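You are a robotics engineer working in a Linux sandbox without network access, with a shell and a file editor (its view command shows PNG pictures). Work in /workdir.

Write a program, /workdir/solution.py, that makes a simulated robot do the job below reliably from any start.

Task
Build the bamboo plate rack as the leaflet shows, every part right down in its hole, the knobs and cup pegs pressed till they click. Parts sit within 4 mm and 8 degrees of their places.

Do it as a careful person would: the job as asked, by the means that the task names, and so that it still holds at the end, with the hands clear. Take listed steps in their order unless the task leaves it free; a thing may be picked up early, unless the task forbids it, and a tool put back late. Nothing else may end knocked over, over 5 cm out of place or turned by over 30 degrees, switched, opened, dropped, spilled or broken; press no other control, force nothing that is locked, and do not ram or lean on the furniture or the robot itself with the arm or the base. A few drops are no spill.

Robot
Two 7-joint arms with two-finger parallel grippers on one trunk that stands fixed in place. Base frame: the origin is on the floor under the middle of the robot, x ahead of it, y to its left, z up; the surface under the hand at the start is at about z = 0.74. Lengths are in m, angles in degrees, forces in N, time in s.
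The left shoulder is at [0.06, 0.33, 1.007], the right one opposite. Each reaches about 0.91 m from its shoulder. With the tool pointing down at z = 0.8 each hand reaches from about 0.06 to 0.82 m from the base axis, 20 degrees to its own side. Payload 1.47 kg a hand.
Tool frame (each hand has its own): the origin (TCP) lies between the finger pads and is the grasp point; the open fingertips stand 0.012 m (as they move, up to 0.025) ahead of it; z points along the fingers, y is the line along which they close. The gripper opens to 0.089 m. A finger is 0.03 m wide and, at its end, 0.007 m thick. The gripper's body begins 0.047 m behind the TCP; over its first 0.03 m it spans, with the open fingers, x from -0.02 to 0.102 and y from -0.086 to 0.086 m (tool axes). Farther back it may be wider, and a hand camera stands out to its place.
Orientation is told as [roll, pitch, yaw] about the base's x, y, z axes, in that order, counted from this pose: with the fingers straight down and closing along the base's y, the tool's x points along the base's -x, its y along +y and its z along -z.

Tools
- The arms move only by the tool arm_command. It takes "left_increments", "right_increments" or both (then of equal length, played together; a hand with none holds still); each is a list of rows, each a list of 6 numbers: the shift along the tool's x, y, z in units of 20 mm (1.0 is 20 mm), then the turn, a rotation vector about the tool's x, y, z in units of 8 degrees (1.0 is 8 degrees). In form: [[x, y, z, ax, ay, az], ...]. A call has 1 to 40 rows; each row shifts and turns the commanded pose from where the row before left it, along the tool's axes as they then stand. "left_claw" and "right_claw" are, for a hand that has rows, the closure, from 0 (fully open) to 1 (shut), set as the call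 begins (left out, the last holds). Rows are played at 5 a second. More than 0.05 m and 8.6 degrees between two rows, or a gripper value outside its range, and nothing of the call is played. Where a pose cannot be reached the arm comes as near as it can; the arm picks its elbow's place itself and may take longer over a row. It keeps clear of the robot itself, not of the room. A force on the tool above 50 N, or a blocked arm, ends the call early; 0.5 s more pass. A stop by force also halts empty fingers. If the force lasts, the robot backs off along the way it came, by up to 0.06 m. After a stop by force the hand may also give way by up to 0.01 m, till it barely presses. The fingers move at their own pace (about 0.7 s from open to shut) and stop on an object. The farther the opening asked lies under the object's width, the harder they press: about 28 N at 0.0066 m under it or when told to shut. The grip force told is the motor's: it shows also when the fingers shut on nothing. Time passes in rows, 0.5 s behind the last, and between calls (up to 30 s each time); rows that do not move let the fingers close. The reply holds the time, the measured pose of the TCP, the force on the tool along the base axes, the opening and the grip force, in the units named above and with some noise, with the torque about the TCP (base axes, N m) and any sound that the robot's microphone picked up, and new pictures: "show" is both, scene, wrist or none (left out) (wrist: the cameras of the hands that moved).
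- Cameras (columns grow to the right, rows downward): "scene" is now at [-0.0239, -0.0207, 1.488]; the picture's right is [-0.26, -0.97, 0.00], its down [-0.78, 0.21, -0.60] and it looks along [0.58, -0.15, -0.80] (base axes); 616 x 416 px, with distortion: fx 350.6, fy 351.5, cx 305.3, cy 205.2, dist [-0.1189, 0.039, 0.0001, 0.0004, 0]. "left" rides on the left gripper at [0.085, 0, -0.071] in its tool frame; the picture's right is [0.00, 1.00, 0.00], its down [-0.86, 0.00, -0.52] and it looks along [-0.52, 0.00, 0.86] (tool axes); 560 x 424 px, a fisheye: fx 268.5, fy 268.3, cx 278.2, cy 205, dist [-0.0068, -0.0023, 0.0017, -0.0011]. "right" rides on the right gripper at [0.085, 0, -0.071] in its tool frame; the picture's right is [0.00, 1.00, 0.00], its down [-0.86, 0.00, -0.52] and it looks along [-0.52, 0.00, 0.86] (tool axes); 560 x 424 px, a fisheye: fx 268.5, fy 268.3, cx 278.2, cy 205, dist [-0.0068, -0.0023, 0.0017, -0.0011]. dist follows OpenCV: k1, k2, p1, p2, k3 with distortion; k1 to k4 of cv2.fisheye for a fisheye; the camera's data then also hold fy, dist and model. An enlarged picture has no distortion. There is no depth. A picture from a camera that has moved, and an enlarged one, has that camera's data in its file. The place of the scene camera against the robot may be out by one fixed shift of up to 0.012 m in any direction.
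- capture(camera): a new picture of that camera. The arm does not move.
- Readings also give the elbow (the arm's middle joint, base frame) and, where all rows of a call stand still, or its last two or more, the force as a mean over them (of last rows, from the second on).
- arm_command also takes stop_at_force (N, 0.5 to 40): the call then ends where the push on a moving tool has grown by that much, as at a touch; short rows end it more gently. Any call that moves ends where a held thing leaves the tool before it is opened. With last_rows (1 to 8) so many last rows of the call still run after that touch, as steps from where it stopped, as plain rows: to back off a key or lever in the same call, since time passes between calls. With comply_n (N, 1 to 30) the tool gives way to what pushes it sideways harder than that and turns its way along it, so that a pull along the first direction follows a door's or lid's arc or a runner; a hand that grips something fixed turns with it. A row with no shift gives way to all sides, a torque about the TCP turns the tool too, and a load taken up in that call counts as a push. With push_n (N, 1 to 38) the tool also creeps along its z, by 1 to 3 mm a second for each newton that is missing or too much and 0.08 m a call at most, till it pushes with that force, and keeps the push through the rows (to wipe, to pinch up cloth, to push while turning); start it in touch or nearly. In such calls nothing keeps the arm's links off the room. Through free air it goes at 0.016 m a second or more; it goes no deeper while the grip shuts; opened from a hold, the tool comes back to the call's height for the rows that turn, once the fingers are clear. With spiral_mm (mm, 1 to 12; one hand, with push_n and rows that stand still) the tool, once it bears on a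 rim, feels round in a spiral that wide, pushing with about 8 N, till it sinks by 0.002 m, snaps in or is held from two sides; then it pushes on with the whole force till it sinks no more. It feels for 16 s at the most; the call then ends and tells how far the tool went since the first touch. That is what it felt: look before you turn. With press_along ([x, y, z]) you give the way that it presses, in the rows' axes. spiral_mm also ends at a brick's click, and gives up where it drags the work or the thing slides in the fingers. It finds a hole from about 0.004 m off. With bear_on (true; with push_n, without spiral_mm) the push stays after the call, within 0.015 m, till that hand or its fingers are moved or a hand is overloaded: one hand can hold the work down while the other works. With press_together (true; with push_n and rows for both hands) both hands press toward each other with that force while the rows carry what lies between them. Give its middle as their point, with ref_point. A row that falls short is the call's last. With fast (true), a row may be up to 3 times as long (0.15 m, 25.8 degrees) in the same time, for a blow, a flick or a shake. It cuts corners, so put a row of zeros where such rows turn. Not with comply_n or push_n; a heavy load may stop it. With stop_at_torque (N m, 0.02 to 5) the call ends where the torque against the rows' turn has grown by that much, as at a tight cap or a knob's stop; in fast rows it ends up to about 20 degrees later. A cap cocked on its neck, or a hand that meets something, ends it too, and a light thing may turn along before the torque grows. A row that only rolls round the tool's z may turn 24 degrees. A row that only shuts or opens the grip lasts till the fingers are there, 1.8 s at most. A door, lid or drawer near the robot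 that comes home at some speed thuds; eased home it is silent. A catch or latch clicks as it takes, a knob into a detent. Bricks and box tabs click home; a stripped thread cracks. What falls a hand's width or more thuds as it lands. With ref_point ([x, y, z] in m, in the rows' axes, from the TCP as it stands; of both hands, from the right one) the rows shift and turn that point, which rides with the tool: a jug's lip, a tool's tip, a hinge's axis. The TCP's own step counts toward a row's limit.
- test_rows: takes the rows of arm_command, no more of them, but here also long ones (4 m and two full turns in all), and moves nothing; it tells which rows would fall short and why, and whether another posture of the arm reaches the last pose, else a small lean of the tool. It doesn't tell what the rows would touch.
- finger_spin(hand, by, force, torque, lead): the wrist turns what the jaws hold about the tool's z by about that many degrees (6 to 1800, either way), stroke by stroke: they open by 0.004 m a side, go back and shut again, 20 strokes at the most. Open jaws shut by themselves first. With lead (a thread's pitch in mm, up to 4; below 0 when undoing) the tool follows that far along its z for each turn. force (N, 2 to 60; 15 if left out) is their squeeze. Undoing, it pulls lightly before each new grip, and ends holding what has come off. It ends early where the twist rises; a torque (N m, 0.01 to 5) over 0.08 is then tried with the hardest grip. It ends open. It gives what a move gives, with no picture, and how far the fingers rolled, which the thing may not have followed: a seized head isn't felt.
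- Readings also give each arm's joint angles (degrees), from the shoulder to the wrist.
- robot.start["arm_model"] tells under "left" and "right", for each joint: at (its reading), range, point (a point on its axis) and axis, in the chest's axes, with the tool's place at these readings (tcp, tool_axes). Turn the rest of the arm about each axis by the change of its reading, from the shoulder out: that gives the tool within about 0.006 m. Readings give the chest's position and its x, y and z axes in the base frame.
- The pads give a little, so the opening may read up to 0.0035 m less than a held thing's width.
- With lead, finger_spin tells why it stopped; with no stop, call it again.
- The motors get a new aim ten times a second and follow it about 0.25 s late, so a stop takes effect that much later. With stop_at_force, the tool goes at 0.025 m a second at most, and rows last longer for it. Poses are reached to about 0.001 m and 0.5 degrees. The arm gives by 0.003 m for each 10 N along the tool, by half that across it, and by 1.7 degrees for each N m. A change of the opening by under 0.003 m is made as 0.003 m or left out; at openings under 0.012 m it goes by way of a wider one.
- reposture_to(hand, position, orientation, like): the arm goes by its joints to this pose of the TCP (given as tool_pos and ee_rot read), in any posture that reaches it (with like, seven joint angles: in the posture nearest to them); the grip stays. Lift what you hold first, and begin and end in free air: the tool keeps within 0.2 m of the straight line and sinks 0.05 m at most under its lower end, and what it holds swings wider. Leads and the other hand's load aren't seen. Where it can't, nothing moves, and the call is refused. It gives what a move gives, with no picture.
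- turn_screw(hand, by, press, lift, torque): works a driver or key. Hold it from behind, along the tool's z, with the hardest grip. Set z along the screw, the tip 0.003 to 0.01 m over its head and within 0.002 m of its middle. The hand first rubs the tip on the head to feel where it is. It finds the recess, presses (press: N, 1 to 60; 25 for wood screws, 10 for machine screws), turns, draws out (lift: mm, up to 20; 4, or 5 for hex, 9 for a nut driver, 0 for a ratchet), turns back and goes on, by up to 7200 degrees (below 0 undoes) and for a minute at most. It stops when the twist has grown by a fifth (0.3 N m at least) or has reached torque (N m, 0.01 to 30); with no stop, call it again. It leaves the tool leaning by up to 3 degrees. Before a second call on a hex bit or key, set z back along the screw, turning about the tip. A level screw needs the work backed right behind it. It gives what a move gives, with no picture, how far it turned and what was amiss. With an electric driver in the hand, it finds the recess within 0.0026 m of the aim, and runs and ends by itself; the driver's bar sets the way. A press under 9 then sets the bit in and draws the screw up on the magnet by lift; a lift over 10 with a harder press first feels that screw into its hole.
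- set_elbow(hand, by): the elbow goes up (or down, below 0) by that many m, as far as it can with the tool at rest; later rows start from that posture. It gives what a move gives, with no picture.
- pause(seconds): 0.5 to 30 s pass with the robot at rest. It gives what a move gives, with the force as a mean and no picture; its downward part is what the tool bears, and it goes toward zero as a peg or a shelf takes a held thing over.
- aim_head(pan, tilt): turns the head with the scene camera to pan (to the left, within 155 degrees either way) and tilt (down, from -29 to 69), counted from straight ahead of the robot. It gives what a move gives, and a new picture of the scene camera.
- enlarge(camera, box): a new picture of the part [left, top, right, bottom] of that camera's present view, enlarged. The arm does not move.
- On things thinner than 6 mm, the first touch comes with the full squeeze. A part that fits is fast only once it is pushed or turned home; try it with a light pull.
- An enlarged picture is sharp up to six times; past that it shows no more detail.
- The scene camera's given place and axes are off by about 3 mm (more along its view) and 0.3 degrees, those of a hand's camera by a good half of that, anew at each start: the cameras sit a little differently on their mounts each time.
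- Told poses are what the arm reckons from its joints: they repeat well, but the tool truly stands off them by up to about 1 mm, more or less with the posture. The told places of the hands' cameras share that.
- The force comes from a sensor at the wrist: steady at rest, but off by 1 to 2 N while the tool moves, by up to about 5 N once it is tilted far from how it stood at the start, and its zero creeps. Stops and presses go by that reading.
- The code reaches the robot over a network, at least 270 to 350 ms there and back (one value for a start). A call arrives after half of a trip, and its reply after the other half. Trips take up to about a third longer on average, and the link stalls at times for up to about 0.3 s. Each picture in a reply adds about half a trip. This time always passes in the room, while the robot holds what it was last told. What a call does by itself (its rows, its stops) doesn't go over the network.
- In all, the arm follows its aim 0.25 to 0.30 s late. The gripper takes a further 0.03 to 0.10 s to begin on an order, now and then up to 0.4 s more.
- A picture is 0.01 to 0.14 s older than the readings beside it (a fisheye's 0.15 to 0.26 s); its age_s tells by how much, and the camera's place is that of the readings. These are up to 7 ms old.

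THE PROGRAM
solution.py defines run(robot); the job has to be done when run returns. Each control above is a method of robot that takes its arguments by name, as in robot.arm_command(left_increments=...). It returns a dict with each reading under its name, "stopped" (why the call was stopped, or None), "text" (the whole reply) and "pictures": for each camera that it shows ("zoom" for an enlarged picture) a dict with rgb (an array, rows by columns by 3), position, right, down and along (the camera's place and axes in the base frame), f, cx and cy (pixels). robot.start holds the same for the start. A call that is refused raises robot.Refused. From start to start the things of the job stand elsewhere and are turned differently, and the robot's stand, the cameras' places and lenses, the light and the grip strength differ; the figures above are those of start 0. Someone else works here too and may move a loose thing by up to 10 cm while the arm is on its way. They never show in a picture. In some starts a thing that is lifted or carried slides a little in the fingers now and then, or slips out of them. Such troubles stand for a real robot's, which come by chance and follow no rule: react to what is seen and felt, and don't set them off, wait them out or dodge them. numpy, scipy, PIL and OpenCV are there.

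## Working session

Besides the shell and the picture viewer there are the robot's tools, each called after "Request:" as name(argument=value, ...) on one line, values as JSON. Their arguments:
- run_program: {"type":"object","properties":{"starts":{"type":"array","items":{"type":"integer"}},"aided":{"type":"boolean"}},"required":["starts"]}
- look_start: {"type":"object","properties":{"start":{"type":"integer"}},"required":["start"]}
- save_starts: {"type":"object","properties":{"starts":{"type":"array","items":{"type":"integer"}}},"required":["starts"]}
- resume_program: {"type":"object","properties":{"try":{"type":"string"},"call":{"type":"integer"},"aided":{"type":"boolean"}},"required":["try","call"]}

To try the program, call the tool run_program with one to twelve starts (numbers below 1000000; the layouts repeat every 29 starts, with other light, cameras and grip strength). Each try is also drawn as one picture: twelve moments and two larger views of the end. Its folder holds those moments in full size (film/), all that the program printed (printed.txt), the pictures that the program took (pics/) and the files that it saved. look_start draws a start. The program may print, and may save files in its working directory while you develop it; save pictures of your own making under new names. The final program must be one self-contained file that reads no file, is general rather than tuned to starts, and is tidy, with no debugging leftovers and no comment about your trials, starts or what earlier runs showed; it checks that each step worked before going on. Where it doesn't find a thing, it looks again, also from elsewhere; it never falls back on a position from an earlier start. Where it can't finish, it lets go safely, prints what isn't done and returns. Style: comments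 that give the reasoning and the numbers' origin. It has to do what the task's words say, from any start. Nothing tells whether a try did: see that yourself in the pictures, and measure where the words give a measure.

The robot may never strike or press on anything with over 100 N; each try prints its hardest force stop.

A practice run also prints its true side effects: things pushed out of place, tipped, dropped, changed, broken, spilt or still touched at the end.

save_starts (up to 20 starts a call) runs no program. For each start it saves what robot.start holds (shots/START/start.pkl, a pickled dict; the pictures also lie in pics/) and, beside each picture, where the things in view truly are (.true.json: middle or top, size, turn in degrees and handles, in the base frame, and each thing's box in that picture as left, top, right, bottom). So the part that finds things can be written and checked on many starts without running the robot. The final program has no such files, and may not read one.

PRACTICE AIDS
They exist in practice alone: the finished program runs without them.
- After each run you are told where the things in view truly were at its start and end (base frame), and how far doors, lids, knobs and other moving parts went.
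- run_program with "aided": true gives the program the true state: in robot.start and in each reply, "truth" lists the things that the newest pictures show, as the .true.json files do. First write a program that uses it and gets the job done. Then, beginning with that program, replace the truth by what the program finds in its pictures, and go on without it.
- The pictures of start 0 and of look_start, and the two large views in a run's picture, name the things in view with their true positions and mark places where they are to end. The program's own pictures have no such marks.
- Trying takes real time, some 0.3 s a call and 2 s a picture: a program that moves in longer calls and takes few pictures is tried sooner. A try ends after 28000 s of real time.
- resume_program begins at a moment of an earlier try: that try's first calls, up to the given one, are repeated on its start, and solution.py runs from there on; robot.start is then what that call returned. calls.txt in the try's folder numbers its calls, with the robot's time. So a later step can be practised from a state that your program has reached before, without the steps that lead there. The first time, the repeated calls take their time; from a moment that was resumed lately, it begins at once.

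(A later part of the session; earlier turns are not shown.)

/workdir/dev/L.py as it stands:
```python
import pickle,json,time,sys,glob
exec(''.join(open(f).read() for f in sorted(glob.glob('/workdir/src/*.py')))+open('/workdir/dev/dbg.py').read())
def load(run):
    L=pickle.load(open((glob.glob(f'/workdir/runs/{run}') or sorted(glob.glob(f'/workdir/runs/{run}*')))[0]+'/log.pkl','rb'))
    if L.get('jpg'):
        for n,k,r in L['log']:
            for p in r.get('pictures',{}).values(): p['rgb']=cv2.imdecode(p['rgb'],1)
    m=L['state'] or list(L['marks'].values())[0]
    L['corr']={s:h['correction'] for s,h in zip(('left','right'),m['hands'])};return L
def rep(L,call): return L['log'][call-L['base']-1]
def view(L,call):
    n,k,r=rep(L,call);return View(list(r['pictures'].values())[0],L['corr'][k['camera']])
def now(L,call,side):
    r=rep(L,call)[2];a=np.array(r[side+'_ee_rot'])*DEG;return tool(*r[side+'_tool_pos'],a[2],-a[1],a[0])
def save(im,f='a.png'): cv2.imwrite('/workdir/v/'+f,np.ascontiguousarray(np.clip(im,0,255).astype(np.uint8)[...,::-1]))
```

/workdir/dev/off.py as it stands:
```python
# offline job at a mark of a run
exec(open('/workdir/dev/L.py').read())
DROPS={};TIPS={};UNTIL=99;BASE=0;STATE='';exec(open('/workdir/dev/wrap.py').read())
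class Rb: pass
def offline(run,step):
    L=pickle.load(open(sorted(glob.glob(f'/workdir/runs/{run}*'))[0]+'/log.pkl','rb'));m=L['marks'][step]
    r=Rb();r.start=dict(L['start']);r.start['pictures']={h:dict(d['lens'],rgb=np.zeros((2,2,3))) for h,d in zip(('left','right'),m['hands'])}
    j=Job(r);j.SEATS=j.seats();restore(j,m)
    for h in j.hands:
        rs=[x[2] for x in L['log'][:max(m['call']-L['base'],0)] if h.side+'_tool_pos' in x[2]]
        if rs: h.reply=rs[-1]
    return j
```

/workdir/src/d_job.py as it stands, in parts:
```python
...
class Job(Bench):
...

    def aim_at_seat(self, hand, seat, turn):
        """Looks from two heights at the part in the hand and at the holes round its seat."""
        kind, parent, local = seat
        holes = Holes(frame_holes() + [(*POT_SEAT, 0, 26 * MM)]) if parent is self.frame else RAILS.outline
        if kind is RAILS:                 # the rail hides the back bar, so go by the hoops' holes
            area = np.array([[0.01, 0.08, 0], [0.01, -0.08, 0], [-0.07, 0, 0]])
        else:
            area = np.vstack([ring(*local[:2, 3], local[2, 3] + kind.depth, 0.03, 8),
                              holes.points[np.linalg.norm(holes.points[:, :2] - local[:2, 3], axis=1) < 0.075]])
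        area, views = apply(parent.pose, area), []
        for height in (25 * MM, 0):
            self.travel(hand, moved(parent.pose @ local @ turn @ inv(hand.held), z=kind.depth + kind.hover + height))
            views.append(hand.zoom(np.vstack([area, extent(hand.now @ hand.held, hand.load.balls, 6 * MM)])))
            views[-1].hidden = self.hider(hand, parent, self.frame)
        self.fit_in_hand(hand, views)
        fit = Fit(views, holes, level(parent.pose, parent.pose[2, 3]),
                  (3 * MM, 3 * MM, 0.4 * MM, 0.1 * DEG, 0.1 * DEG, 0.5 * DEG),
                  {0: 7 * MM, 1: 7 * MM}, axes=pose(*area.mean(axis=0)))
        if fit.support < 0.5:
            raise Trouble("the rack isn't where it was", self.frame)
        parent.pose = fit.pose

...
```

```bash
cd /workdir && for d in runs/043_* runs/044_*; do awk -v n=$(basename $d) '/^==== step/{s=$3} /_hand[0-9]/{h=$0} /_aim_at_seat/{a=$0} /ral_mm/{print n, s; print h; print a; print substr(prev,1,75); print substr($0,1,75)} {prev=$0}' $d/trace.txt; done | sed -E 's/ +fit_//; s/t=[0-9.]+ //; s/ F \[.*//; s/, /,/g' | paste - - - - - | sed -E 's/\t/ /g; s/[0-9]+_[0-9]+_//g; s/ (wood|hole)//g; s/aim_at_seat/S/; s/sw -?[0-9.]+ //g' | cut -c1-270
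```

```text
043_start42 9 hand0 [-0.56 0.56 -0.06 | 0.03 -0.67 0.13] sup 0.85 n=287 S [-0.36 -0.05 -0.46 | 0.11 -0.00 0.11] sup 0.98 n=561 286 l n=20 [0.55,-0.0954,0.8785] [12.0,0.5,-7.2] 287 l n=2 [0.5476,-0.0933,0.8614] [11.8,-0.2,-6.7]
043_start44 14 hand0 [-0.38 -0.01 -0.12 | 0.48 -0.62 -0.16] sup 0.86 n=289 S [0.25 0.28 -0.15 | 0.10 0.04 0.10] sup 0.94 n=275 390 l n=20 [0.4933,0.1433,0.8792] [12.3,0.6,174.1] 391 l n=2 [0.4921,0.1455,0.8607] [12.6,1.2,173.3]
043_start47 12 hand0 [-0.44 -0.32 -0.08 | 0.17 -0.44 0.29] sup 0.84 n=281 S [-0.04 -0.06 -0.01 | 0.04 0.08 0.04] sup 0.91 n=383 350 l n=20 [0.48,0.0067,0.8785] [-12.1,0.2,1.0] 351 l n=2 [0.4789,0.0058,0.862] [-12.0,0.1,1.0]
043_start48 14 hand7 [-4.31 0.55 -11.84 | -2.13 -0.89 -0.13] sup 0.95 n=274 S [0.17 0.26 0.01 | 0.08 0.08 0.21] sup 0.92 n=268 448 l n=20 [0.465,0.1552,0.8743] [10.1,0.9,-174.2] 449 l n=2 [0.4641,0.158,0.8578] [10.1,1.3,-174.8]
043_start59 9 hand0 [-0.84 0.91 -0.04 | 0.50 -0.59 0.19] sup 0.88 n=281 S [0.38 -0.46 0.14 | 0.16 0.04 0.03] sup 0.93 n=522 282 l n=20 [0.4481,-0.094,0.8769] [12.5,0.4,2.7] 283 l n=2 [0.4479,-0.0922,0.861] [12.4,0.4,3.9]
043_start59 14 hand0 [-0.80 0.81 -0.20 | 0.64 -0.45 0.35] sup 0.96 n=339 S [-0.08 0.00 -0.02 | 0.09 -0.04 0.13] sup 0.94 n=234 400 l n=20 [0.4403,0.0944,0.8791] [12.6,0.3,-177.0] 401 l n=2 [0.4397,0.0924,0.8627] [12.9,0.9,-177.0]
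043_start59 15 hand0 [-0.85 0.83 -0.10 | 0.65 -0.53 0.40] sup 0.90 n=333 S [-0.37 -0.14 -0.10 | 0.03 -0.00 -0.04] sup 0.93 n=119 422 l n=20 [0.4378,0.1302,0.8793] [12.7,0.3,-176.9] 423 l n=2 [0.4361,0.1305,0.8632] [12.0,1.6,-176.4]
043_start61 14 hand0 [-0.75 0.19 -0.02 | 0.42 -0.49 -0.03] sup 0.95 n=329 S [0.11 -0.14 -0.10 | -0.05 0.03 0.01] sup 0.92 n=259 403 l n=20 [0.5296,0.0824,0.8779] [12.6,0.5,176.2] 404 l n=2 [0.5297,0.0826,0.8609] [12.5,0.8,176.9]
043_start61 15 hand0 [-0.19 0.60 -0.67 | -0.29 -0.53 2.44] sup 0.60 n=198 S [0.32 0.03 -0.15 | 0.03 -0.03 0.04] sup 0.92 n=158 437 l n=20 [0.53,0.121,0.877] [20.1,9.8,178.7] 438 l n=2 [0.5301,0.1207,0.8622] [19.7,9.9,179.3]
043_start62 14 hand0 [0.16 0.55 0.40 | -0.43 -0.40 0.01] sup 0.88 n=298 S [0.10 -0.12 -0.04 | 0.05 -0.02 0.03] sup 0.92 n=236 429 l n=20 [0.4828,0.0043,0.8785] [-12.4,0.2,6.6] 430 l n=2 [0.4824,0.0024,0.8637] [-12.3,-0.3,6.6]
043_start62 15 hand1 [0.89 0.28 3.89 | 1.38 -0.60 0.19] sup 0.85 n=279 S [-0.39 0.04 0.08 | 0.03 -0.01 -0.12] sup 0.94 n=180 451 l n=20 [0.4788,0.0385,0.8753] [-11.2,0.2,6.5] 452 l n=2 [0.4794,0.0395,0.8606] [-10.3,0.6,6.9]
044_start63 15 hand0 [-0.35 0.29 0.07 | 1.22 -0.30 -0.19] sup 0.93 n=330 S [0.01 -0.20 0.43 | 0.01 0.01 0.15] sup 0.88 n=185 413 l n=20 [0.501,0.1158,0.8792] [13.1,0.4,-174.4] 414 l n=2 [0.4996,0.1146,0.8631] [13.6,0.5,-174.4]
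044_start66 11 hand0 [0.79 0.10 0.80 | 0.16 -0.25 -1.61] sup 0.73 n=191 S [0.24 0.10 -0.06 | 0.09 0.00 -0.01] sup 0.88 n=344 406 l n=20 [0.4751,-0.0015,0.8779] [-11.9,9.7,2.2] 407 l n=2 [0.4742,0.0002,0.8618] [-12.3,9.3,2.6]
044_start66 13 hand0 [0.40 0.30 0.09 | 0.55 -0.53 0.05] sup 0.86 n=294 S [0.13 0.09 0.12 | 0.13 -0.02 -0.01] sup 0.89 n=348 461 l n=20 [0.4679,0.0703,0.8774] [-11.3,0.4,4.0] 462 l n=2 [0.467,0.0684,0.8616] [-11.5,0.2,4.1]
044_start66 15 hand0 [-0.94 0.27 -2.18 | -1.09 -0.73 0.28] sup 0.86 n=337 S [0.18 0.02 0.20 | 0.07 0.00 0.16] sup 0.82 n=165 514 l n=20 [0.4618,0.1432,0.8737] [19.1,0.5,-175.5] 515 l n=2 [0.4619,0.1431,0.8589] [18.6,0.6,-175.3]
044_start67 14 hand0 [0.76 -0.67 0.40 | -0.10 -0.49 -0.18] sup 0.92 n=305 S [0.50 -0.32 0.32 | 0.01 0.02 -0.04] sup 0.94 n=277 390 l n=20 [0.4114,0.1054,0.8794] [12.0,0.5,-176.3] 391 l n=2 [0.4102,0.1062,0.8633] [12.0,0.6,-176.2]
044_start67 15 hand0 [0.63 -0.66 0.40 | 0.02 -0.33 -0.20] sup 0.95 n=318 S [-0.22 0.00 -0.05 | 0.03 0.01 0.01] sup 0.95 n=166 412 l n=20 [0.4084,0.142,0.878] [12.2,0.4,-176.4] 413 l n=2 [0.4087,0.1394,0.861] [12.0,0.7,-176.1]
044_start69 15 hand0 [0.48 -0.37 0.16 | -0.19 -0.49 0.07] sup 0.88 n=305 S [0.50 -0.12 0.55 | 0.03 0.02 0.14] sup 0.89 n=166 416 l n=20 [0.5171,0.1326,0.8773] [11.9,0.5,177.0] 417 l n=2 [0.5162,0.1341,0.8607] [12.0,0.7,177.3]
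044_start70 14 hand0 [-0.41 -0.51 0.00 | 0.75 -0.29 0.11] sup 0.94 n=327 S [0.25 -0.03 0.16 | 0.09 0.07 0.07] sup 0.87 n=259 413 l n=20 [0.4634,0.017,0.8786] [12.8,0.3,-175.5] 414 l n=2 [0.4634,0.0152,0.8638] [12.9,0.3,-175.5]
044_start70 15 hand0 [0.47 -0.52 0.35 | 0.48 -0.47 0.16] sup 0.90 n=316 S [0.02 0.06 0.18 | 0.04 0.07 0.01] sup 0.88 n=155 435 l n=20 [0.4604,0.0522,0.8779] [12.2,0.3,-175.6] 436 l n=2 [0.4597,0.0522,0.8622] [12.8,1.2,-174.4]
044_start71 13 hand0 [-0.42 0.46 -0.03 | 0.27 -0.50 0.14] sup 0.92 n=305 S [0.18 0.45 -0.54 | 0.08 -0.12 0.06] sup 0.87 n=306 382 l n=20 [0.5708,0.0481,0.8786] [12.3,0.2,-7.4] 383 l n=2 [0.5675,0.0485,0.8615] [12.2,0.0,-6.4]
044_start73 15 hand0 [-0.46 -0.00 -0.11 | 0.25 -0.20 0.10] sup 0.90 n=331 S [0.01 -0.04 0.45 | 0.09 0.05 0.09] sup 0.87 n=154 410 l n=20 [0.4969,0.1787,0.8782] [12.3,0.0,173.9] 411 l n=2 [0.4966,0.1802,0.8621] [12.3,0.7,173.6]
```

```bash
cd /workdir && python3 -c "
import cv2,numpy as np
d='runs/044_start73/'
ims=[cv2.imread(d+n) for n in ['fit_408_72_hand0.jpg','fit_408_73_aim_at_seat.jpg']]
print([i.shape for i in ims])
cv2.imwrite('v/a.png',np.hstack([cv2.resize(i,(640,640)) for i in ims]))"
```

```text
[(560, 560, 3), (560, 560, 3)]
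```

View /workdir/v/a.png

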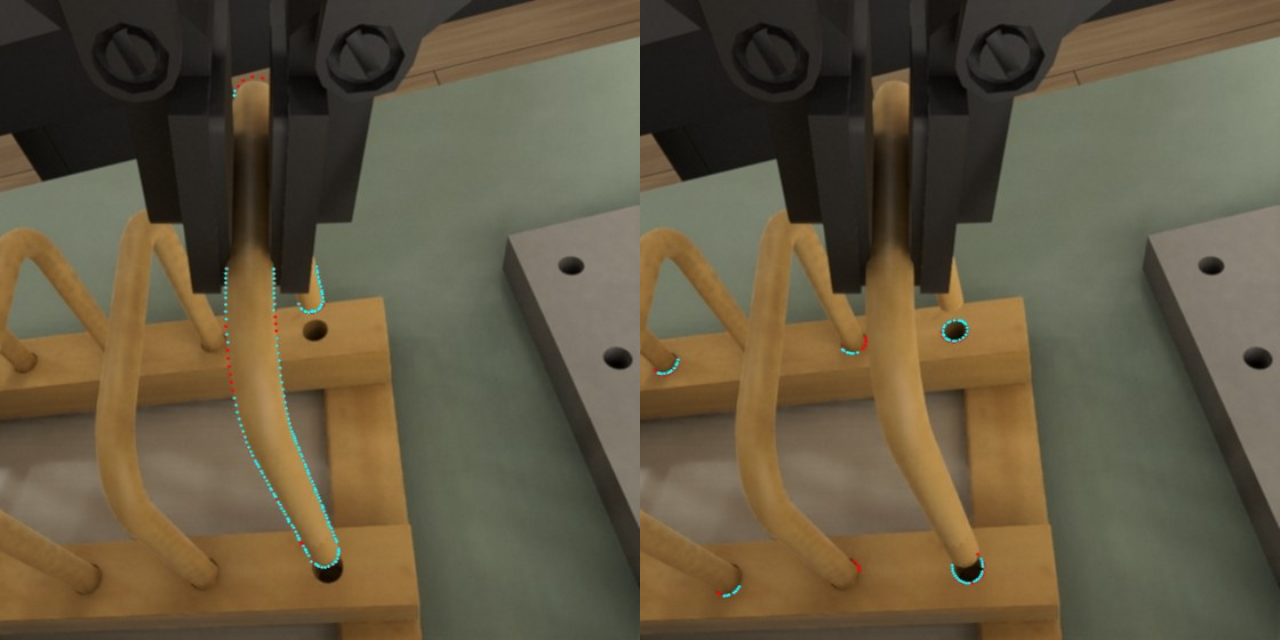

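```bash
cd /workdir && python3 build.py final && python3 - <<'E'
import ast,sys
s=open('solution.py').read();t=ast.parse(s)
names={n.id for n in ast.walk(t) if isinstance(n,ast.Name) and isinstance(n.ctx,ast.Load)}|{n.attr for n in ast.walk(t) if isinstance(n,ast.Attribute) and isinstance(n.ctx,ast.Load)}
for n in ast.walk(t):
    if isinstance(n,(ast.FunctionDef,ast.ClassDef)) and n.name not in names and not n.name.startswith('__'): print('unused def',n.name)
    if isinstance(n,(ast.Import,ast.ImportFrom)):
        for a in n.names:
            if (a.asname or a.name) not in names: print('unused import',a.name)
    if isinstance(n,ast.Name) and isinstance(n.ctx,ast.Store) and n.id not in names and n.id!='_': print('unused name',n.id,n.lineno)
    if isinstance(n,ast.Attribute) and isinstance(n.ctx,ast.Store) and n.attr not in names: print('unused attr',n.attr,n.lineno)
E
wc -l solution.py; md5sum solution.py; cp solution.py final_candidate.py
```

```text
unused def run
1932 solution.py
e1db6cb06fb0f4120b2a0bbff75d8f94  solution.py
```

Request:
run_program(starts=[49,50,51,20,21,22,23,24,25,26,27,28])

```text
start 49: the program ran to its end; ended at 605 s after 231 calls; force stops 0; side effects: none; picture: runs/045_start49/film.png
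truly, at the start (base frame, m): plate rack frame middle [0.643, 0.042, 0.758], turned -91.0 degrees; plate hoop middle [0.514, 0.336, 0.791], turned -4.0 degrees; plate hoop middle [0.554, 0.333, 0.791], turned -4.0 degrees; plate hoop middle [0.593, 0.33, 0.791], turned -4.0 degrees; plate hoop middle [0.633, 0.327, 0.791], turned -4.0 degrees; plate hoop middle [0.673, 0.324, 0.791], turned -4.0 degrees; plate hoop middle [0.713, 0.321, 0.791], turned -4.0 degrees; plate hoop middle [0.753, 0.318, 0.791], turned -4.0 degrees; cup rail middle [0.481, -0.016, 0.748], turned 99.0 degrees; rack post middle [0.701, -0.184, 0.813], turned -89.0 degrees; rack post middle [0.703, -0.244, 0.813], turned -89.0 degrees; spoon pot middle [0.648, -0.328, 0.782], turned -61.0 degrees; post knob middle [0.484, -0.233, 0.751], turned -111.0 degrees; post knob middle [0.559, -0.336, 0.751], turned -7.0 degrees; cup peg middle [0.642, -0.185, 0.787], turned -89.0 degrees; cup peg middle [0.643, -0.245, 0.787], turned -89.0 degrees
truly, at the end (base frame, m): plate rack frame middle [0.643, 0.042, 0.758], turned -91.0 degrees; plate hoop middle [0.514, 0.336, 0.791], turned -4.0 degrees; plate hoop middle [0.554, 0.333, 0.791], turned -4.0 degrees; plate hoop middle [0.593, 0.33, 0.791], turned -4.0 degrees; plate hoop middle [0.633, 0.327, 0.791], turned -4.0 degrees; plate hoop middle [0.673, 0.324, 0.791], turned -4.0 degrees; plate hoop middle [0.713, 0.321, 0.791], turned -4.0 degrees; plate hoop middle [0.753, 0.318, 0.791], turned -4.0 degrees; cup rail middle [0.54, -0.005, 0.748], turned 88.0 degrees; rack post middle [0.718, 0.19, 0.825], turned -62.0 degrees; rack post middle [0.711, -0.109, 0.825], turned -77.0 degrees; spoon pot middle [0.648, -0.328, 0.782], turned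 -61.0 degrees; post knob middle [0.484, -0.233, 0.751], turned -111.0 degrees; post knob middle [0.559, -0.336, 0.751], turned -7.0 degrees; cup peg middle [0.642, -0.185, 0.787], turned -89.0 degrees; cup peg middle [0.643, -0.245, 0.787], turned -89.0 degrees
Trying again: the cup rail has no way to its seat as it is held.
Trying again: the cup rail has no way to its seat as it is held.
Trying again: the cup rail has no way to its seat as it is held.
Trying again: the cup rail has no way to its seat as it is held.
Trying again: the cup rail has no way to its seat as it is held.
Trying again: the cup rail has slipped out of the fingers.
Trying again: no hand reaches both a cup rail and its seat.
Stopped: no hand reaches both a cup rail and its seat.
Not fitted: cup rail, knob, knob, cup peg, cup peg, cup peg, cup peg, hoop, hoop, hoop, hoop, hoop, hoop, hoop, pot

start 50: the program ran to its end; ended at 1009 s after 456 calls; force stops 0; side effects: none; picture: runs/045_start50/film.png
truly, at the start (base frame, m): plate rack frame middle [0.492, 0.035, 0.758], turned -95.0 degrees; plate hoop middle [0.311, 0.325, 0.791], turned 0.0 degrees; plate hoop middle [0.351, 0.325, 0.791], turned 0.0 degrees; plate hoop middle [0.391, 0.325, 0.791], turned 0.0 degrees; plate hoop middle [0.431, 0.325, 0.791], turned 0.0 degrees; plate hoop middle [0.471, 0.325, 0.791], turned 0.0 degrees; plate hoop middle [0.511, 0.325, 0.791], turned 0.0 degrees; plate hoop middle [0.551, 0.325, 0.791], turned 0.0 degrees; cup rail middle [0.341, 0.025, 0.748], turned -92.0 degrees; rack post middle [0.559, -0.227, 0.813], turned -99.0 degrees; rack post middle [0.55, -0.287, 0.813], turned -99.0 degrees; spoon pot middle [0.333, -0.247, 0.782], turned 150.0 degrees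; post knob middle [0.288, -0.042, 0.751], turned -68.0 degrees; post knob middle [0.282, -0.142, 0.751], turned -174.0 degrees; cup peg middle [0.499, -0.218, 0.787], turned -99.0 degrees; cup peg middle [0.49, -0.278, 0.787], turned -99.0 degrees
truly, at the end (base frame, m): plate rack frame middle [0.488, 0.035, 0.758], turned -94.0 degrees; plate hoop middle [0.456, 0.004, 0.807], turned 86.0 degrees; plate hoop middle [0.454, -0.032, 0.807], turned -94.0 degrees; plate hoop middle [0.458, 0.039, 0.807], turned -93.0 degrees; plate hoop middle [0.461, 0.075, 0.807], turned 86.0 degrees; plate hoop middle [0.463, 0.111, 0.807], turned 86.0 degrees; plate hoop middle [0.466, 0.147, 0.807], turned -94.0 degrees; plate hoop middle [0.468, 0.183, 0.807], turned -94.0 degrees; cup rail middle [0.56, 0.03, 0.876], turned -94.0 degrees; rack post middle [0.55, -0.119, 0.825], turned -18.0 degrees; rack post middle [0.57, 0.18, 0.825], turned -62.0 degrees; spoon pot middle [0.45, -0.09, 0.802], turned 56.0 degrees; post knob middle [0.57, 0.18, 0.895], turned 76.0 degrees; post knob middle [0.55, -0.119, 0.895], turned -119.0 degrees; cup peg middle [0.562, 0.061, 0.911], turned -78.0 degrees; cup peg middle [0.567, 0.123, 0.911], turned -78.0 degrees
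The rack is built.

start 51: the program ran to its end; ended at 1110 s after 492 calls; force stops 0; side effects: none; picture: runs/045_start51/film.png
truly, at the start (base frame, m): plate rack frame middle [0.531, -0.051, 0.758], turned -85.0 degrees; plate hoop middle [0.496, 0.216, 0.791], turned -3.0 degrees; plate hoop middle [0.535, 0.214, 0.791], turned -3.0 degrees; plate hoop middle [0.575, 0.212, 0.791], turned -3.0 degrees; plate hoop middle [0.615, 0.21, 0.791], turned -3.0 degrees; plate hoop middle [0.655, 0.208, 0.791], turned -3.0 degrees; plate hoop middle [0.695, 0.207, 0.791], turned -3.0 degrees; plate hoop middle [0.735, 0.205, 0.791], turned -3.0 degrees; cup rail middle [0.357, -0.001, 0.748], turned -85.0 degrees; rack post middle [0.587, -0.323, 0.813], turned -84.0 degrees; rack post middle [0.592, -0.383, 0.813], turned -84.0 degrees; spoon pot middle [0.458, -0.516, 0.782], turned -172.0 degrees; post knob middle [0.35, -0.305, 0.751], turned -97.0 degrees; post knob middle [0.44, -0.265, 0.751], turned -86.0 degrees; cup peg middle [0.527, -0.329, 0.787], turned -84.0 degrees; cup peg middle [0.533, -0.389, 0.787], turned -84.0 degrees
truly, at the end (base frame, m): plate rack frame middle [0.531, -0.051, 0.758], turned -85.0 degrees; plate hoop middle [0.507, -0.123, 0.807], turned -85.0 degrees; plate hoop middle [0.504, -0.087, 0.807], turned -86.0 degrees; plate hoop middle [0.501, -0.051, 0.807], turned -86.0 degrees; plate hoop middle [0.498, -0.016, 0.807], turned -85.0 degrees; plate hoop middle [0.496, 0.018, 0.807], turned -85.0 degrees; plate hoop middle [0.493, 0.054, 0.807], turned -85.0 degrees; plate hoop middle [0.734, 0.206, 0.791], turned -2.0 degrees; cup rail middle [0.603, -0.046, 0.876], turned -85.0 degrees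; rack post middle [0.591, 0.104, 0.825], turned -40.0 degrees; rack post middle [0.615, -0.195, 0.825], turned 4.0 degrees; spoon pot middle [0.458, -0.516, 0.782], turned -172.0 degrees; post knob middle [0.615, -0.195, 0.895], turned -99.0 degrees; post knob middle [0.591, 0.104, 0.895], turned 69.0 degrees; cup peg middle [0.611, -0.139, 0.911], turned 20.0 degrees; cup peg middle [0.606, -0.077, 0.911], turned 34.0 degrees
Trying again: the knob isn't where it was.
Trying again: the hoop has slipped out of the fingers.
Trying again: no hand reaches both a hoop and its seat.
Trying again: no hand reaches both a hoop and its seat.
Trying again: no hand reaches both a hoop and its seat.
Trying again: no hand reaches both a hoop and its seat.
Trying again: no hand reaches both a hoop and its seat.
Trying again: no hand reaches both a hoop and its seat.
Trying again: no hand reaches both a hoop and its seat.
Stopped: no hand reaches both a hoop and its seat.
Not fitted: hoop, pot

start 20: the program ran to its end; ended at 684 s after 263 calls; force stops 0; side effects: none; picture: runs/045_start20/film.png
truly, at the start (base frame, m): plate rack frame middle [0.643, 0.042, 0.758], turned -91.0 degrees; plate hoop middle [0.514, 0.336, 0.791], turned -4.0 degrees; plate hoop middle [0.554, 0.333, 0.791], turned -4.0 degrees; plate hoop middle [0.593, 0.33, 0.791], turned -4.0 degrees; plate hoop middle [0.633, 0.327, 0.791], turned -4.0 degrees; plate hoop middle [0.673, 0.324, 0.791], turned -4.0 degrees; plate hoop middle [0.713, 0.321, 0.791], turned -4.0 degrees; plate hoop middle [0.753, 0.318, 0.791], turned -4.0 degrees; cup rail middle [0.481, -0.016, 0.748], turned 99.0 degrees; rack post middle [0.701, -0.184, 0.813], turned -89.0 degrees; rack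 post middle [0.703, -0.244, 0.813], turned -89.0 degrees; spoon pot middle [0.648, -0.328, 0.782], turned -61.0 degrees; post knob middle [0.484, -0.233, 0.751], turned -111.0 degrees; post knob middle [0.559, -0.336, 0.751], turned -7.0 degrees; cup peg middle [0.642, -0.185, 0.787], turned -89.0 degrees; cup peg middle [0.643, -0.245, 0.787], turned -89.0 degrees
truly, at the end (base frame, m): plate rack frame middle [0.643, 0.042, 0.758], turned -91.0 degrees; plate hoop middle [0.514, 0.336, 0.791], turned -4.0 degrees; plate hoop middle [0.554, 0.333, 0.791], turned -4.0 degrees; plate hoop middle [0.593, 0.33, 0.791], turned -4.0 degrees; plate hoop middle [0.633, 0.327, 0.791], turned -4.0 degrees; plate hoop middle [0.673, 0.324, 0.791], turned -4.0 degrees; plate hoop middle [0.713, 0.321, 0.791], turned -4.0 degrees; plate hoop middle [0.753, 0.318, 0.791], turned -4.0 degrees; cup rail middle [0.501, -0.008, 0.748], turned 89.0 degrees; rack post middle [0.718, 0.19, 0.825], turned -92.0 degrees; rack post middle [0.711, -0.11, 0.825], turned -77.0 degrees; spoon pot middle [0.648, -0.328, 0.782], turned -61.0 degrees; post knob middle [0.484, -0.233, 0.751], turned -111.0 degrees; post knob middle [0.559, -0.336, 0.751], turned -7.0 degrees; cup peg middle [0.642, -0.185, 0.787], turned -89.0 degrees; cup peg middle [0.643, -0.245, 0.787], turned -89.0 degrees
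Trying again: the cup rail has no way to its seat as it is held.
Trying again: the cup rail has no way to its seat as it is held.
Trying again: the cup rail has no way to its seat as it is held.
Trying again: the cup rail has no way to its seat as it is held.
Trying again: the cup rail has no way to its seat as it is held.
Trying again: the cup rail has no way to its seat as it is held.
Trying again: the cup rail has no way to its seat as it is held.
Stopped: the cup rail has no way to its seat as it is held.
Not fitted: cup rail, knob, knob, cup peg, cup peg, cup peg, cup peg, hoop, hoop, hoop, hoop, hoop, hoop, hoop, pot

start 21: the program ran to its end; ended at 954 s after 456 calls; force stops 0; side effects: none; picture: runs/045_start21/film.png
truly, at the start (base frame, m): plate rack frame middle [0.492, 0.035, 0.758], turned -95.0 degrees; plate hoop middle [0.311, 0.325, 0.791], turned 0.0 degrees; plate hoop middle [0.351, 0.325, 0.791], turned 0.0 degrees; plate hoop middle [0.391, 0.325, 0.791], turned 0.0 degrees; plate hoop middle [0.431, 0.325, 0.791], turned 0.0 degrees; plate hoop middle [0.471, 0.325, 0.791], turned 0.0 degrees; plate hoop middle [0.511, 0.325, 0.791], turned 0.0 degrees; plate hoop middle [0.551, 0.325, 0.791], turned 0.0 degrees; cup rail middle [0.341, 0.025, 0.748], turned -92.0 degrees; rack post middle [0.559, -0.228, 0.813], turned -99.0 degrees; rack post middle [0.55, -0.287, 0.813], turned -99.0 degrees; spoon pot middle [0.333, -0.248, 0.782], turned 150.0 degrees; post knob middle [0.288, -0.042, 0.751], turned -68.0 degrees; post knob middle [0.282, -0.142, 0.751], turned -174.0 degrees; cup peg middle [0.499, -0.219, 0.787], turned -99.0 degrees; cup peg middle [0.49, -0.278, 0.787], turned -99.0 degrees
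truly, at the end (base frame, m): plate rack frame middle [0.491, 0.035, 0.758], turned -95.0 degrees; plate hoop middle [0.459, 0.004, 0.807], turned 85.0 degrees; plate hoop middle [0.456, -0.032, 0.807], turned -95.0 degrees; plate hoop middle [0.461, 0.039, 0.807], turned -95.0 degrees; plate hoop middle [0.465, 0.075, 0.807], turned 85.0 degrees; plate hoop middle [0.468, 0.111, 0.807], turned 85.0 degrees; plate hoop middle [0.47, 0.147, 0.807], turned -95.0 degrees; plate hoop middle [0.473, 0.183, 0.807], turned -95.0 degrees; cup rail middle [0.563, 0.028, 0.876], turned -95.0 degrees; rack post middle [0.551, -0.121, 0.825], turned -21.0 degrees; rack post middle [0.576, 0.178, 0.825], turned -65.0 degrees; spoon pot middle [0.452, -0.091, 0.802], turned -35.0 degrees; post knob middle [0.576, 0.178, 0.895], turned 42.0 degrees; post knob middle [0.551, -0.121, 0.895], turned -137.0 degrees; cup peg middle [0.566, 0.059, 0.911], turned -81.0 degrees; cup peg middle [0.571, 0.12, 0.911], turned -81.0 degrees
The rack is built.

start 22: the program ran to its end; ended at 1015 s after 465 calls; force stops 0; side effects: none; picture: runs/045_start22/film.png
truly, at the start (base frame, m): plate rack frame middle [0.531, -0.051, 0.758], turned -85.0 degrees; plate hoop middle [0.496, 0.216, 0.791], turned -3.0 degrees; plate hoop middle [0.535, 0.214, 0.791], turned -3.0 degrees; plate hoop middle [0.575, 0.212, 0.791], turned -3.0 degrees; plate hoop middle [0.615, 0.21, 0.791], turned -3.0 degrees; plate hoop middle [0.655, 0.208, 0.791], turned -3.0 degrees; plate hoop middle [0.695, 0.207, 0.791], turned -3.0 degrees; plate hoop middle [0.735, 0.205, 0.791], turned -3.0 degrees; cup rail middle [0.357, -0.001, 0.748], turned -85.0 degrees; rack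 post middle [0.587, -0.323, 0.813], turned -84.0 degrees; rack post middle [0.592, -0.383, 0.813], turned -84.0 degrees; spoon pot middle [0.458, -0.516, 0.782], turned -172.0 degrees; post knob middle [0.35, -0.305, 0.751], turned -97.0 degrees; post knob middle [0.44, -0.265, 0.751], turned -86.0 degrees; cup peg middle [0.527, -0.329, 0.787], turned -84.0 degrees; cup peg middle [0.533, -0.389, 0.787], turned -84.0 degrees
truly, at the end (base frame, m): plate rack frame middle [0.531, -0.051, 0.758], turned -85.0 degrees; plate hoop middle [0.507, -0.123, 0.807], turned -85.0 degrees; plate hoop middle [0.504, -0.087, 0.807], turned -85.0 degrees; plate hoop middle [0.501, -0.051, 0.807], turned -86.0 degrees; plate hoop middle [0.498, -0.016, 0.807], turned -85.0 degrees; plate hoop middle [0.496, 0.02, 0.807], turned -85.0 degrees; plate hoop middle [0.493, 0.056, 0.807], turned -85.0 degrees; plate hoop middle [0.735, 0.205, 0.791], turned -2.0 degrees; cup rail middle [0.603, -0.046, 0.876], turned -85.0 degrees; rack post middle [0.591, 0.104, 0.825], turned -41.0 degrees; rack post middle [0.614, -0.196, 0.825], turned -7.0 degrees; spoon pot middle [0.458, -0.516, 0.782], turned -172.0 degrees; post knob middle [0.614, -0.196, 0.895], turned 29.0 degrees; post knob middle [0.591, 0.104, 0.895], turned 10.0 degrees; cup peg middle [0.61, -0.139, 0.911], turned 23.0 degrees; cup peg middle [0.605, -0.077, 0.911], turned 35.0 degrees
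Trying again: no hand reaches both a hoop and its seat.
Trying again: no hand reaches both a hoop and its seat.
Trying again: no hand reaches both a hoop and its seat.
Trying again: no hand reaches both a hoop and its seat.
Trying again: no hand reaches both a hoop and its seat.
Trying again: no hand reaches both a hoop and its seat.
Trying again: no hand reaches both a hoop and its seat.
Stopped: no hand reaches both a hoop and its seat.
Not fitted: hoop, pot

start 23: the program ran to its end; ended at 906 s after 444 calls; force stops 0; side effects: none; picture: runs/045_start23/film.png
truly, at the start (base frame, m): plate rack frame middle [0.434, 0.035, 0.758], turned -89.0 degrees; plate hoop middle [0.351, 0.325, 0.791], turned -4.0 degrees; plate hoop middle [0.391, 0.322, 0.791], turned -4.0 degrees; plate hoop middle [0.431, 0.32, 0.791], turned -4.0 degrees; plate hoop middle [0.471, 0.317, 0.791], turned -4.0 degrees; plate hoop middle [0.511, 0.315, 0.791], turned -4.0 degrees; plate hoop middle [0.551, 0.312, 0.791], turned -4.0 degrees; plate hoop middle [0.59, 0.31, 0.791], turned -4.0 degrees; cup rail middle [0.284, -0.002, 0.748], turned -93.0 degrees; rack post middle [0.515, -0.211, 0.813], turned -80.0 degrees; rack post middle [0.526, -0.27, 0.813], turned -80.0 degrees; spoon pot middle [0.42, -0.389, 0.782], turned 142.0 degrees; post knob middle [0.319, -0.223, 0.751], turned 52.0 degrees; post knob middle [0.256, -0.25, 0.751], turned 54.0 degrees; cup peg middle [0.456, -0.222, 0.787], turned -80.0 degrees; cup peg middle [0.467, -0.281, 0.787], turned -80.0 degrees
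truly, at the end (base frame, m): plate rack frame middle [0.434, 0.035, 0.758], turned -89.0 degrees; plate hoop middle [0.405, 0.001, 0.807], turned 91.0 degrees; plate hoop middle [0.405, -0.036, 0.807], turned 91.0 degrees; plate hoop middle [0.404, 0.036, 0.807], turned -89.0 degrees; plate hoop middle [0.404, 0.073, 0.807], turned -89.0 degrees; plate hoop middle [0.403, 0.106, 0.807], turned -89.0 degrees; plate hoop middle [0.402, 0.144, 0.807], turned 91.0 degrees; plate hoop middle [0.402, 0.18, 0.807], turned -89.0 degrees; cup rail middle [0.506, 0.036, 0.876], turned -89.0 degrees; rack post middle [0.509, -0.114, 0.825], turned 1.0 degrees; rack post middle [0.503, 0.186, 0.825], turned -59.0 degrees; spoon pot middle [0.407, -0.093, 0.802], turned -113.0 degrees; post knob middle [0.503, 0.186, 0.895], turned -67.0 degrees; post knob middle [0.509, -0.114, 0.895], turned -120.0 degrees; cup peg middle [0.505, 0.066, 0.911], turned -74.0 degrees; cup peg middle [0.508, -0.058, 0.911], turned 32.0 degrees
Trying again: the knob isn't where it was.
The rack is built.

start 24: the program ran to its end; ended at 999 s after 487 calls; force stops 0; side effects: none; picture: runs/045_start24/film.png
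truly, at the start (base frame, m): plate rack frame middle [0.588, -0.085, 0.758], turned -93.0 degrees; plate hoop middle [0.549, 0.238, 0.791], turned -12.0 degrees; plate hoop middle [0.588, 0.23, 0.791], turned -12.0 degrees; plate hoop middle [0.627, 0.221, 0.791], turned -12.0 degrees; plate hoop middle [0.667, 0.213, 0.791], turned -12.0 degrees; plate hoop middle [0.706, 0.205, 0.791], turned -12.0 degrees; plate hoop middle [0.745, 0.196, 0.791], turned -12.0 degrees; plate hoop middle [0.784, 0.188, 0.791], turned -12.0 degrees; cup rail middle [0.404, -0.019, 0.748], turned -92.0 degrees; rack post middle [0.648, -0.343, 0.813], turned -92.0 degrees; rack post middle [0.646, -0.403, 0.813], turned -92.0 degrees; spoon pot middle [0.391, -0.388, 0.782], turned -34.0 degrees; post knob middle [0.443, -0.288, 0.751], turned -67.0 degrees; post knob middle [0.369, -0.242, 0.751], turned 102.0 degrees; cup peg middle [0.589, -0.341, 0.787], turned -92.0 degrees; cup peg middle [0.586, -0.401, 0.787], turned -92.0 degrees
truly, at the end (base frame, m): plate rack frame middle [0.588, -0.085, 0.758], turned -93.0 degrees; plate hoop middle [0.555, -0.153, 0.807], turned -93.0 degrees; plate hoop middle [0.556, -0.117, 0.807], turned -93.0 degrees; plate hoop middle [0.558, -0.083, 0.807], turned -93.0 degrees; plate hoop middle [0.56, -0.045, 0.807], turned -93.0 degrees; plate hoop middle [0.562, -0.009, 0.807], turned -93.0 degrees; plate hoop middle [0.563, 0.027, 0.807], turned 87.0 degrees; plate hoop middle [0.564, 0.063, 0.807], turned -93.0 degrees; cup rail middle [0.66, -0.088, 0.876], turned -92.0 degrees; rack post middle [0.666, 0.061, 0.825], turned 0.0 degrees; rack post middle [0.653, -0.238, 0.825], turned -79.0 degrees; spoon pot middle [0.553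, -0.212, 0.802], turned 68.0 degrees; post knob middle [0.666, 0.061, 0.895], turned -45.0 degrees; post knob middle [0.653, -0.238, 0.895], turned 38.0 degrees; cup peg middle [0.656, -0.181, 0.911], turned -106.0 degrees; cup peg middle [0.661, -0.058, 0.911], turned 169.0 degrees
Trying again: the cup peg has slipped out of the fingers.
The rack is built.

start 25: the program ran to its end; ended at 867 s after 426 calls; force stops 0; side effects: none; picture: runs/045_start25/film.png
truly, at the start (base frame, m): plate rack frame middle [0.533, -0.055, 0.758], turned -96.0 degrees; plate hoop middle [0.367, 0.211, 0.791], turned 6.0 degrees; plate hoop middle [0.407, 0.215, 0.791], turned 6.0 degrees; plate hoop middle [0.447, 0.22, 0.791], turned 6.0 degrees; plate hoop middle [0.487, 0.224, 0.791], turned 6.0 degrees; plate hoop middle [0.526, 0.228, 0.791], turned 6.0 degrees; plate hoop middle [0.566, 0.232, 0.791], turned 6.0 degrees; plate hoop middle [0.606, 0.237, 0.791], turned 6.0 degrees; cup rail middle [0.375, -0.047, 0.748], turned -85.0 degrees; rack post middle [0.59, -0.297, 0.813], turned -85.0 degrees; rack post middle [0.595, -0.357, 0.813], turned -85.0 degrees; spoon pot middle [0.398, -0.466, 0.782], turned -153.0 degrees; post knob middle [0.388, -0.26, 0.751], turned -56.0 degrees; post knob middle [0.377, -0.325, 0.751], turned -160.0 degrees; cup peg middle [0.53, -0.302, 0.787], turned -85.0 degrees; cup peg middle [0.535, -0.361, 0.787], turned -85.0 degrees
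truly, at the end (base frame, m): plate rack frame middle [0.533, -0.055, 0.758], turned -96.0 degrees; plate hoop middle [0.496, -0.121, 0.807], turned 84.0 degrees; plate hoop middle [0.5, -0.085, 0.807], turned -96.0 degrees; plate hoop middle [0.504, -0.049, 0.807], turned -96.0 degrees; plate hoop middle [0.508, -0.014, 0.807], turned -96.0 degrees; plate hoop middle [0.512, 0.022, 0.807], turned -96.0 degrees; plate hoop middle [0.515, 0.058, 0.807], turned -96.0 degrees; plate hoop middle [0.519, 0.094, 0.807], turned -96.0 degrees; cup rail middle [0.605, -0.063, 0.876], turned -96.0 degrees; rack post middle [0.621, 0.086, 0.825], turned -37.0 degrees; rack post middle [0.588, -0.212, 0.825], turned -68.0 degrees; spoon pot middle [0.49, -0.179, 0.802], turned -114.0 degrees; post knob middle [0.621, 0.086, 0.895], turned -136.0 degrees; post knob middle [0.588, -0.212, 0.895], turned 147.0 degrees; cup peg middle [0.595, -0.156, 0.911], turned 23.0 degrees; cup peg middle [0.601, -0.094, 0.911], turned 23.0 degrees
The rack is built.

start 26: the program ran to its end; ended at 936 s after 439 calls; force stops 0; side effects: none; picture: runs/045_start26/film.png
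truly, at the start (base frame, m): plate rack frame middle [0.535, 0.036, 0.758], turned -89.0 degrees; plate hoop middle [0.359, 0.32, 0.791], turned 4.0 degrees; plate hoop middle [0.399, 0.323, 0.791], turned 4.0 degrees; plate hoop middle [0.439, 0.325, 0.791], turned 4.0 degrees; plate hoop middle [0.479, 0.328, 0.791], turned 4.0 degrees; plate hoop middle [0.518, 0.331, 0.791], turned 4.0 degrees; plate hoop middle [0.558, 0.333, 0.791], turned 4.0 degrees; plate hoop middle [0.598, 0.336, 0.791], turned 4.0 degrees; cup rail middle [0.36, 0.077, 0.748], turned -91.0 degrees; rack post middle [0.605, -0.205, 0.813], turned -87.0 degrees; rack post middle [0.608, -0.265, 0.813], turned -87.0 degrees; spoon pot middle [0.456, -0.357, 0.782], turned 14.0 degrees; post knob middle [0.411, -0.128, 0.751], turned 94.0 degrees; post knob middle [0.403, -0.24, 0.751], turned -99.0 degrees; cup peg middle [0.545, -0.208, 0.787], turned -87.0 degrees; cup peg middle [0.548, -0.268, 0.787], turned -87.0 degrees
truly, at the end (base frame, m): plate rack frame middle [0.535, 0.036, 0.758], turned -89.0 degrees; plate hoop middle [0.507, -0.035, 0.807], turned 91.0 degrees; plate hoop middle [0.506, 0.001, 0.807], turned -89.0 degrees; plate hoop middle [0.505, 0.037, 0.807], turned -89.0 degrees; plate hoop middle [0.505, 0.073, 0.807], turned -89.0 degrees; plate hoop middle [0.504, 0.109, 0.807], turned 91.0 degrees; plate hoop middle [0.503, 0.145, 0.807], turned -89.0 degrees; plate hoop middle [0.503, 0.181, 0.807], turned -89.0 degrees; cup rail middle [0.607, 0.036, 0.876], turned -89.0 degrees; rack post middle [0.61, -0.113, 0.825], turned -147.0 degrees; rack post middle [0.604, 0.187, 0.825], turned -118.0 degrees; spoon pot middle [0.508, -0.093, 0.802], turned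 105.0 degrees; post knob middle [0.61, -0.113, 0.895], turned 156.0 degrees; post knob middle [0.604, 0.187, 0.895], turned -36.0 degrees; cup peg middle [0.608, 0.005, 0.911], turned -88.0 degrees; cup peg middle [0.605, 0.129, 0.911], turned -73.0 degrees
The rack is built.

start 27: the program ran to its end; ended at 972 s after 467 calls; force stops 0; side effects: none; picture: runs/045_start27/film.png
truly, at the start (base frame, m): plate rack frame middle [0.62, 0.02, 0.758], turned -86.0 degrees; plate hoop middle [0.517, 0.321, 0.791], turned 0.0 degrees; plate hoop middle [0.557, 0.321, 0.791], turned 0.0 degrees; plate hoop middle [0.597, 0.321, 0.791], turned 0.0 degrees; plate hoop middle [0.637, 0.322, 0.791], turned 0.0 degrees; plate hoop middle [0.677, 0.322, 0.791], turned 0.0 degrees; plate hoop middle [0.717, 0.322, 0.791], turned 0.0 degrees; plate hoop middle [0.757, 0.322, 0.791], turned 0.0 degrees; cup rail middle [0.435, 0.084, 0.748], turned -90.0 degrees; rack post middle [0.685, -0.253, 0.813], turned -91.0 degrees; rack post middle [0.684, -0.313, 0.813], turned -91.0 degrees; spoon pot middle [0.532, -0.431, 0.782], turned 67.0 degrees; post knob middle [0.443, -0.13, 0.751], turned 180.0 degrees; post knob middle [0.466, -0.235, 0.751], turned 12.0 degrees; cup peg middle [0.625, -0.252, 0.787], turned -91.0 degrees; cup peg middle [0.624, -0.312, 0.787], turned -91.0 degrees
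truly, at the end (base frame, m): plate rack frame middle [0.62, 0.02, 0.758], turned -86.0 degrees; plate hoop middle [0.594, -0.051, 0.807], turned -86.0 degrees; plate hoop middle [0.593, -0.015, 0.807], turned -86.0 degrees; plate hoop middle [0.59, 0.02, 0.807], turned -86.0 degrees; plate hoop middle [0.588, 0.056, 0.807], turned -86.0 degrees; plate hoop middle [0.586, 0.09, 0.807], turned -86.0 degrees; plate hoop middle [0.584, 0.128, 0.807], turned 94.0 degrees; plate hoop middle [0.581, 0.164, 0.807], turned -86.0 degrees; cup rail middle [0.692, 0.024, 0.876], turned -86.0 degrees; rack post middle [0.702, -0.125, 0.825], turned -83.0 degrees; rack post middle [0.682, 0.174, 0.825], turned -113.0 degrees; spoon pot middle [0.599, -0.109, 0.802], turned 116.0 degrees; post knob middle [0.702, -0.125, 0.895], turned -116.0 degrees; post knob middle [0.682, 0.174, 0.895], turned 138.0 degrees; cup peg middle [0.69, 0.055, 0.911], turned -24.0 degrees; cup peg middle [0.686, 0.117, 0.911], turned -174.0 degrees
The rack is built.

start 28: the program ran to its end; ended at 858 s after 440 calls; force stops 0; side effects: none; picture: runs/045_start28/film.png
truly, at the start (base frame, m): plate rack frame middle [0.6, -0.086, 0.758], turned -87.0 degrees; plate hoop middle [0.444, 0.241, 0.791], turned -13.0 degrees; plate hoop middle [0.483, 0.232, 0.791], turned -13.0 degrees; plate hoop middle [0.522, 0.224, 0.791], turned -13.0 degrees; plate hoop middle [0.561, 0.215, 0.791], turned -13.0 degrees; plate hoop middle [0.6, 0.206, 0.791], turned -13.0 degrees; plate hoop middle [0.639, 0.197, 0.791], turned -13.0 degrees; plate hoop middle [0.678, 0.189, 0.791], turned -13.0 degrees; cup rail middle [0.4, -0.112, 0.748], turned -86.0 degrees; rack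 post middle [0.65, -0.305, 0.813], turned -90.0 degrees; rack post middle [0.65, -0.365, 0.813], turned -90.0 degrees; spoon pot middle [0.532, -0.484, 0.782], turned 85.0 degrees; post knob middle [0.472, -0.21, 0.751], turned 20.0 degrees; post knob middle [0.439, -0.359, 0.751], turned -173.0 degrees; cup peg middle [0.59, -0.305, 0.787], turned -90.0 degrees; cup peg middle [0.59, -0.365, 0.787], turned -90.0 degrees
truly, at the end (base frame, m): plate rack frame middle [0.6, -0.086, 0.758], turned -87.0 degrees; plate hoop middle [0.573, -0.157, 0.807], turned -87.0 degrees; plate hoop middle [0.572, -0.121, 0.807], turned -87.0 degrees; plate hoop middle [0.57, -0.085, 0.807], turned -88.0 degrees; plate hoop middle [0.569, -0.049, 0.807], turned -87.0 degrees; plate hoop middle [0.567, -0.013, 0.807], turned -88.0 degrees; plate hoop middle [0.565, 0.023, 0.807], turned -87.0 degrees; plate hoop middle [0.564, 0.059, 0.807], turned -87.0 degrees; cup rail middle [0.672, -0.083, 0.876], turned -87.0 degrees; rack post middle [0.665, 0.067, 0.825], turned 17.0 degrees; rack post middle [0.678, -0.232, 0.825], turned -148.0 degrees; spoon pot middle [0.576, -0.215, 0.802], turned 133.0 degrees; post knob middle [0.665, 0.067, 0.895], turned 81.0 degrees; post knob middle [0.678, -0.232, 0.895], turned 129.0 degrees; cup peg middle [0.676, -0.176, 0.911], turned -101.0 degrees; cup peg middle [0.67, -0.052, 0.911], turned 33.0 degrees
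The rack is built.
```

```bash
cd /workdir; ls runs/045_start22/film runs/045_start20/film; ls runs/045_start22/pics | tail -5; cat dev/off.py; ls dev shots
```

```text
runs/045_start20/film:
00_0s.png
01_24s.png
02_55s.png
03_85s.png
04_107s.png
05_144s.png
06_196s.png
07_255s.png
08_334s.png
09_436s.png
10_576s.png
11_684s.png

runs/045_start22/film:
00_0s.png
01_36s.png
02_79s.png
03_103s.png
04_150s.png
05_218s.png
06_311s.png
07_435s.png
08_609s.png
09_713s.png
10_855s.png
11_1015s.png
510_zoom.png
513_zoom.json
513_zoom.png
516_zoom.json
516_zoom.png
# offline job at a mark of a run
exec(open('/workdir/dev/L.py').read())
DROPS={};TIPS={};UNTIL=99;BASE=0;STATE='';exec(open('/workdir/dev/wrap.py').read())
class Rb: pass
def offline(run,step):
    L=pickle.load(open(sorted(glob.glob(f'/workdir/runs/{run}*'))[0]+'/log.pkl','rb'));m=L['marks'][step]
    r=Rb();r.start=dict(L['start']);r.start['pictures']={h:dict(d['lens'],rgb=np.zeros((2,2,3))) for h,d in zip(('left','right'),m['hands'])}
    j=Job(r);j.SEATS=j.seats();restore(j,m)
    for h in j.hands:
        rs=[x[2] for x in L['log'][:max(m['call']-L['base'],0)] if h.side+'_tool_pos' in x[2]]
        if rs: h.reply=rs[-1]
    return j
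dev:
L.py
an.py
cases.pkl
cover.py
dbg.py
e1.py
e2.py
e3.py
e4.py
falls.py
inhand.py
knobs.py
leaflets.pkl
marks.pkl
off.py
plan.py
slides.py
smoke.py
sub.py
surveys.pkl
t1.py
t10.py
t11.py
t12.py
t13.py
t14.py
t15.py
t16.py
t17.py
t2.py
t20.py
t21.py
t22.py
t23.py
t24.py
t3.py
t30.py
t4.py
t5.py
t6.py
t7.py
t8.py
t9.py
turned.py
txt.py
why.py
wrap.py
xlib.py

shots:
0
1
10
11
12
13
14
15
16
17
18
19
2
3
4
5
6
7
8
9
```

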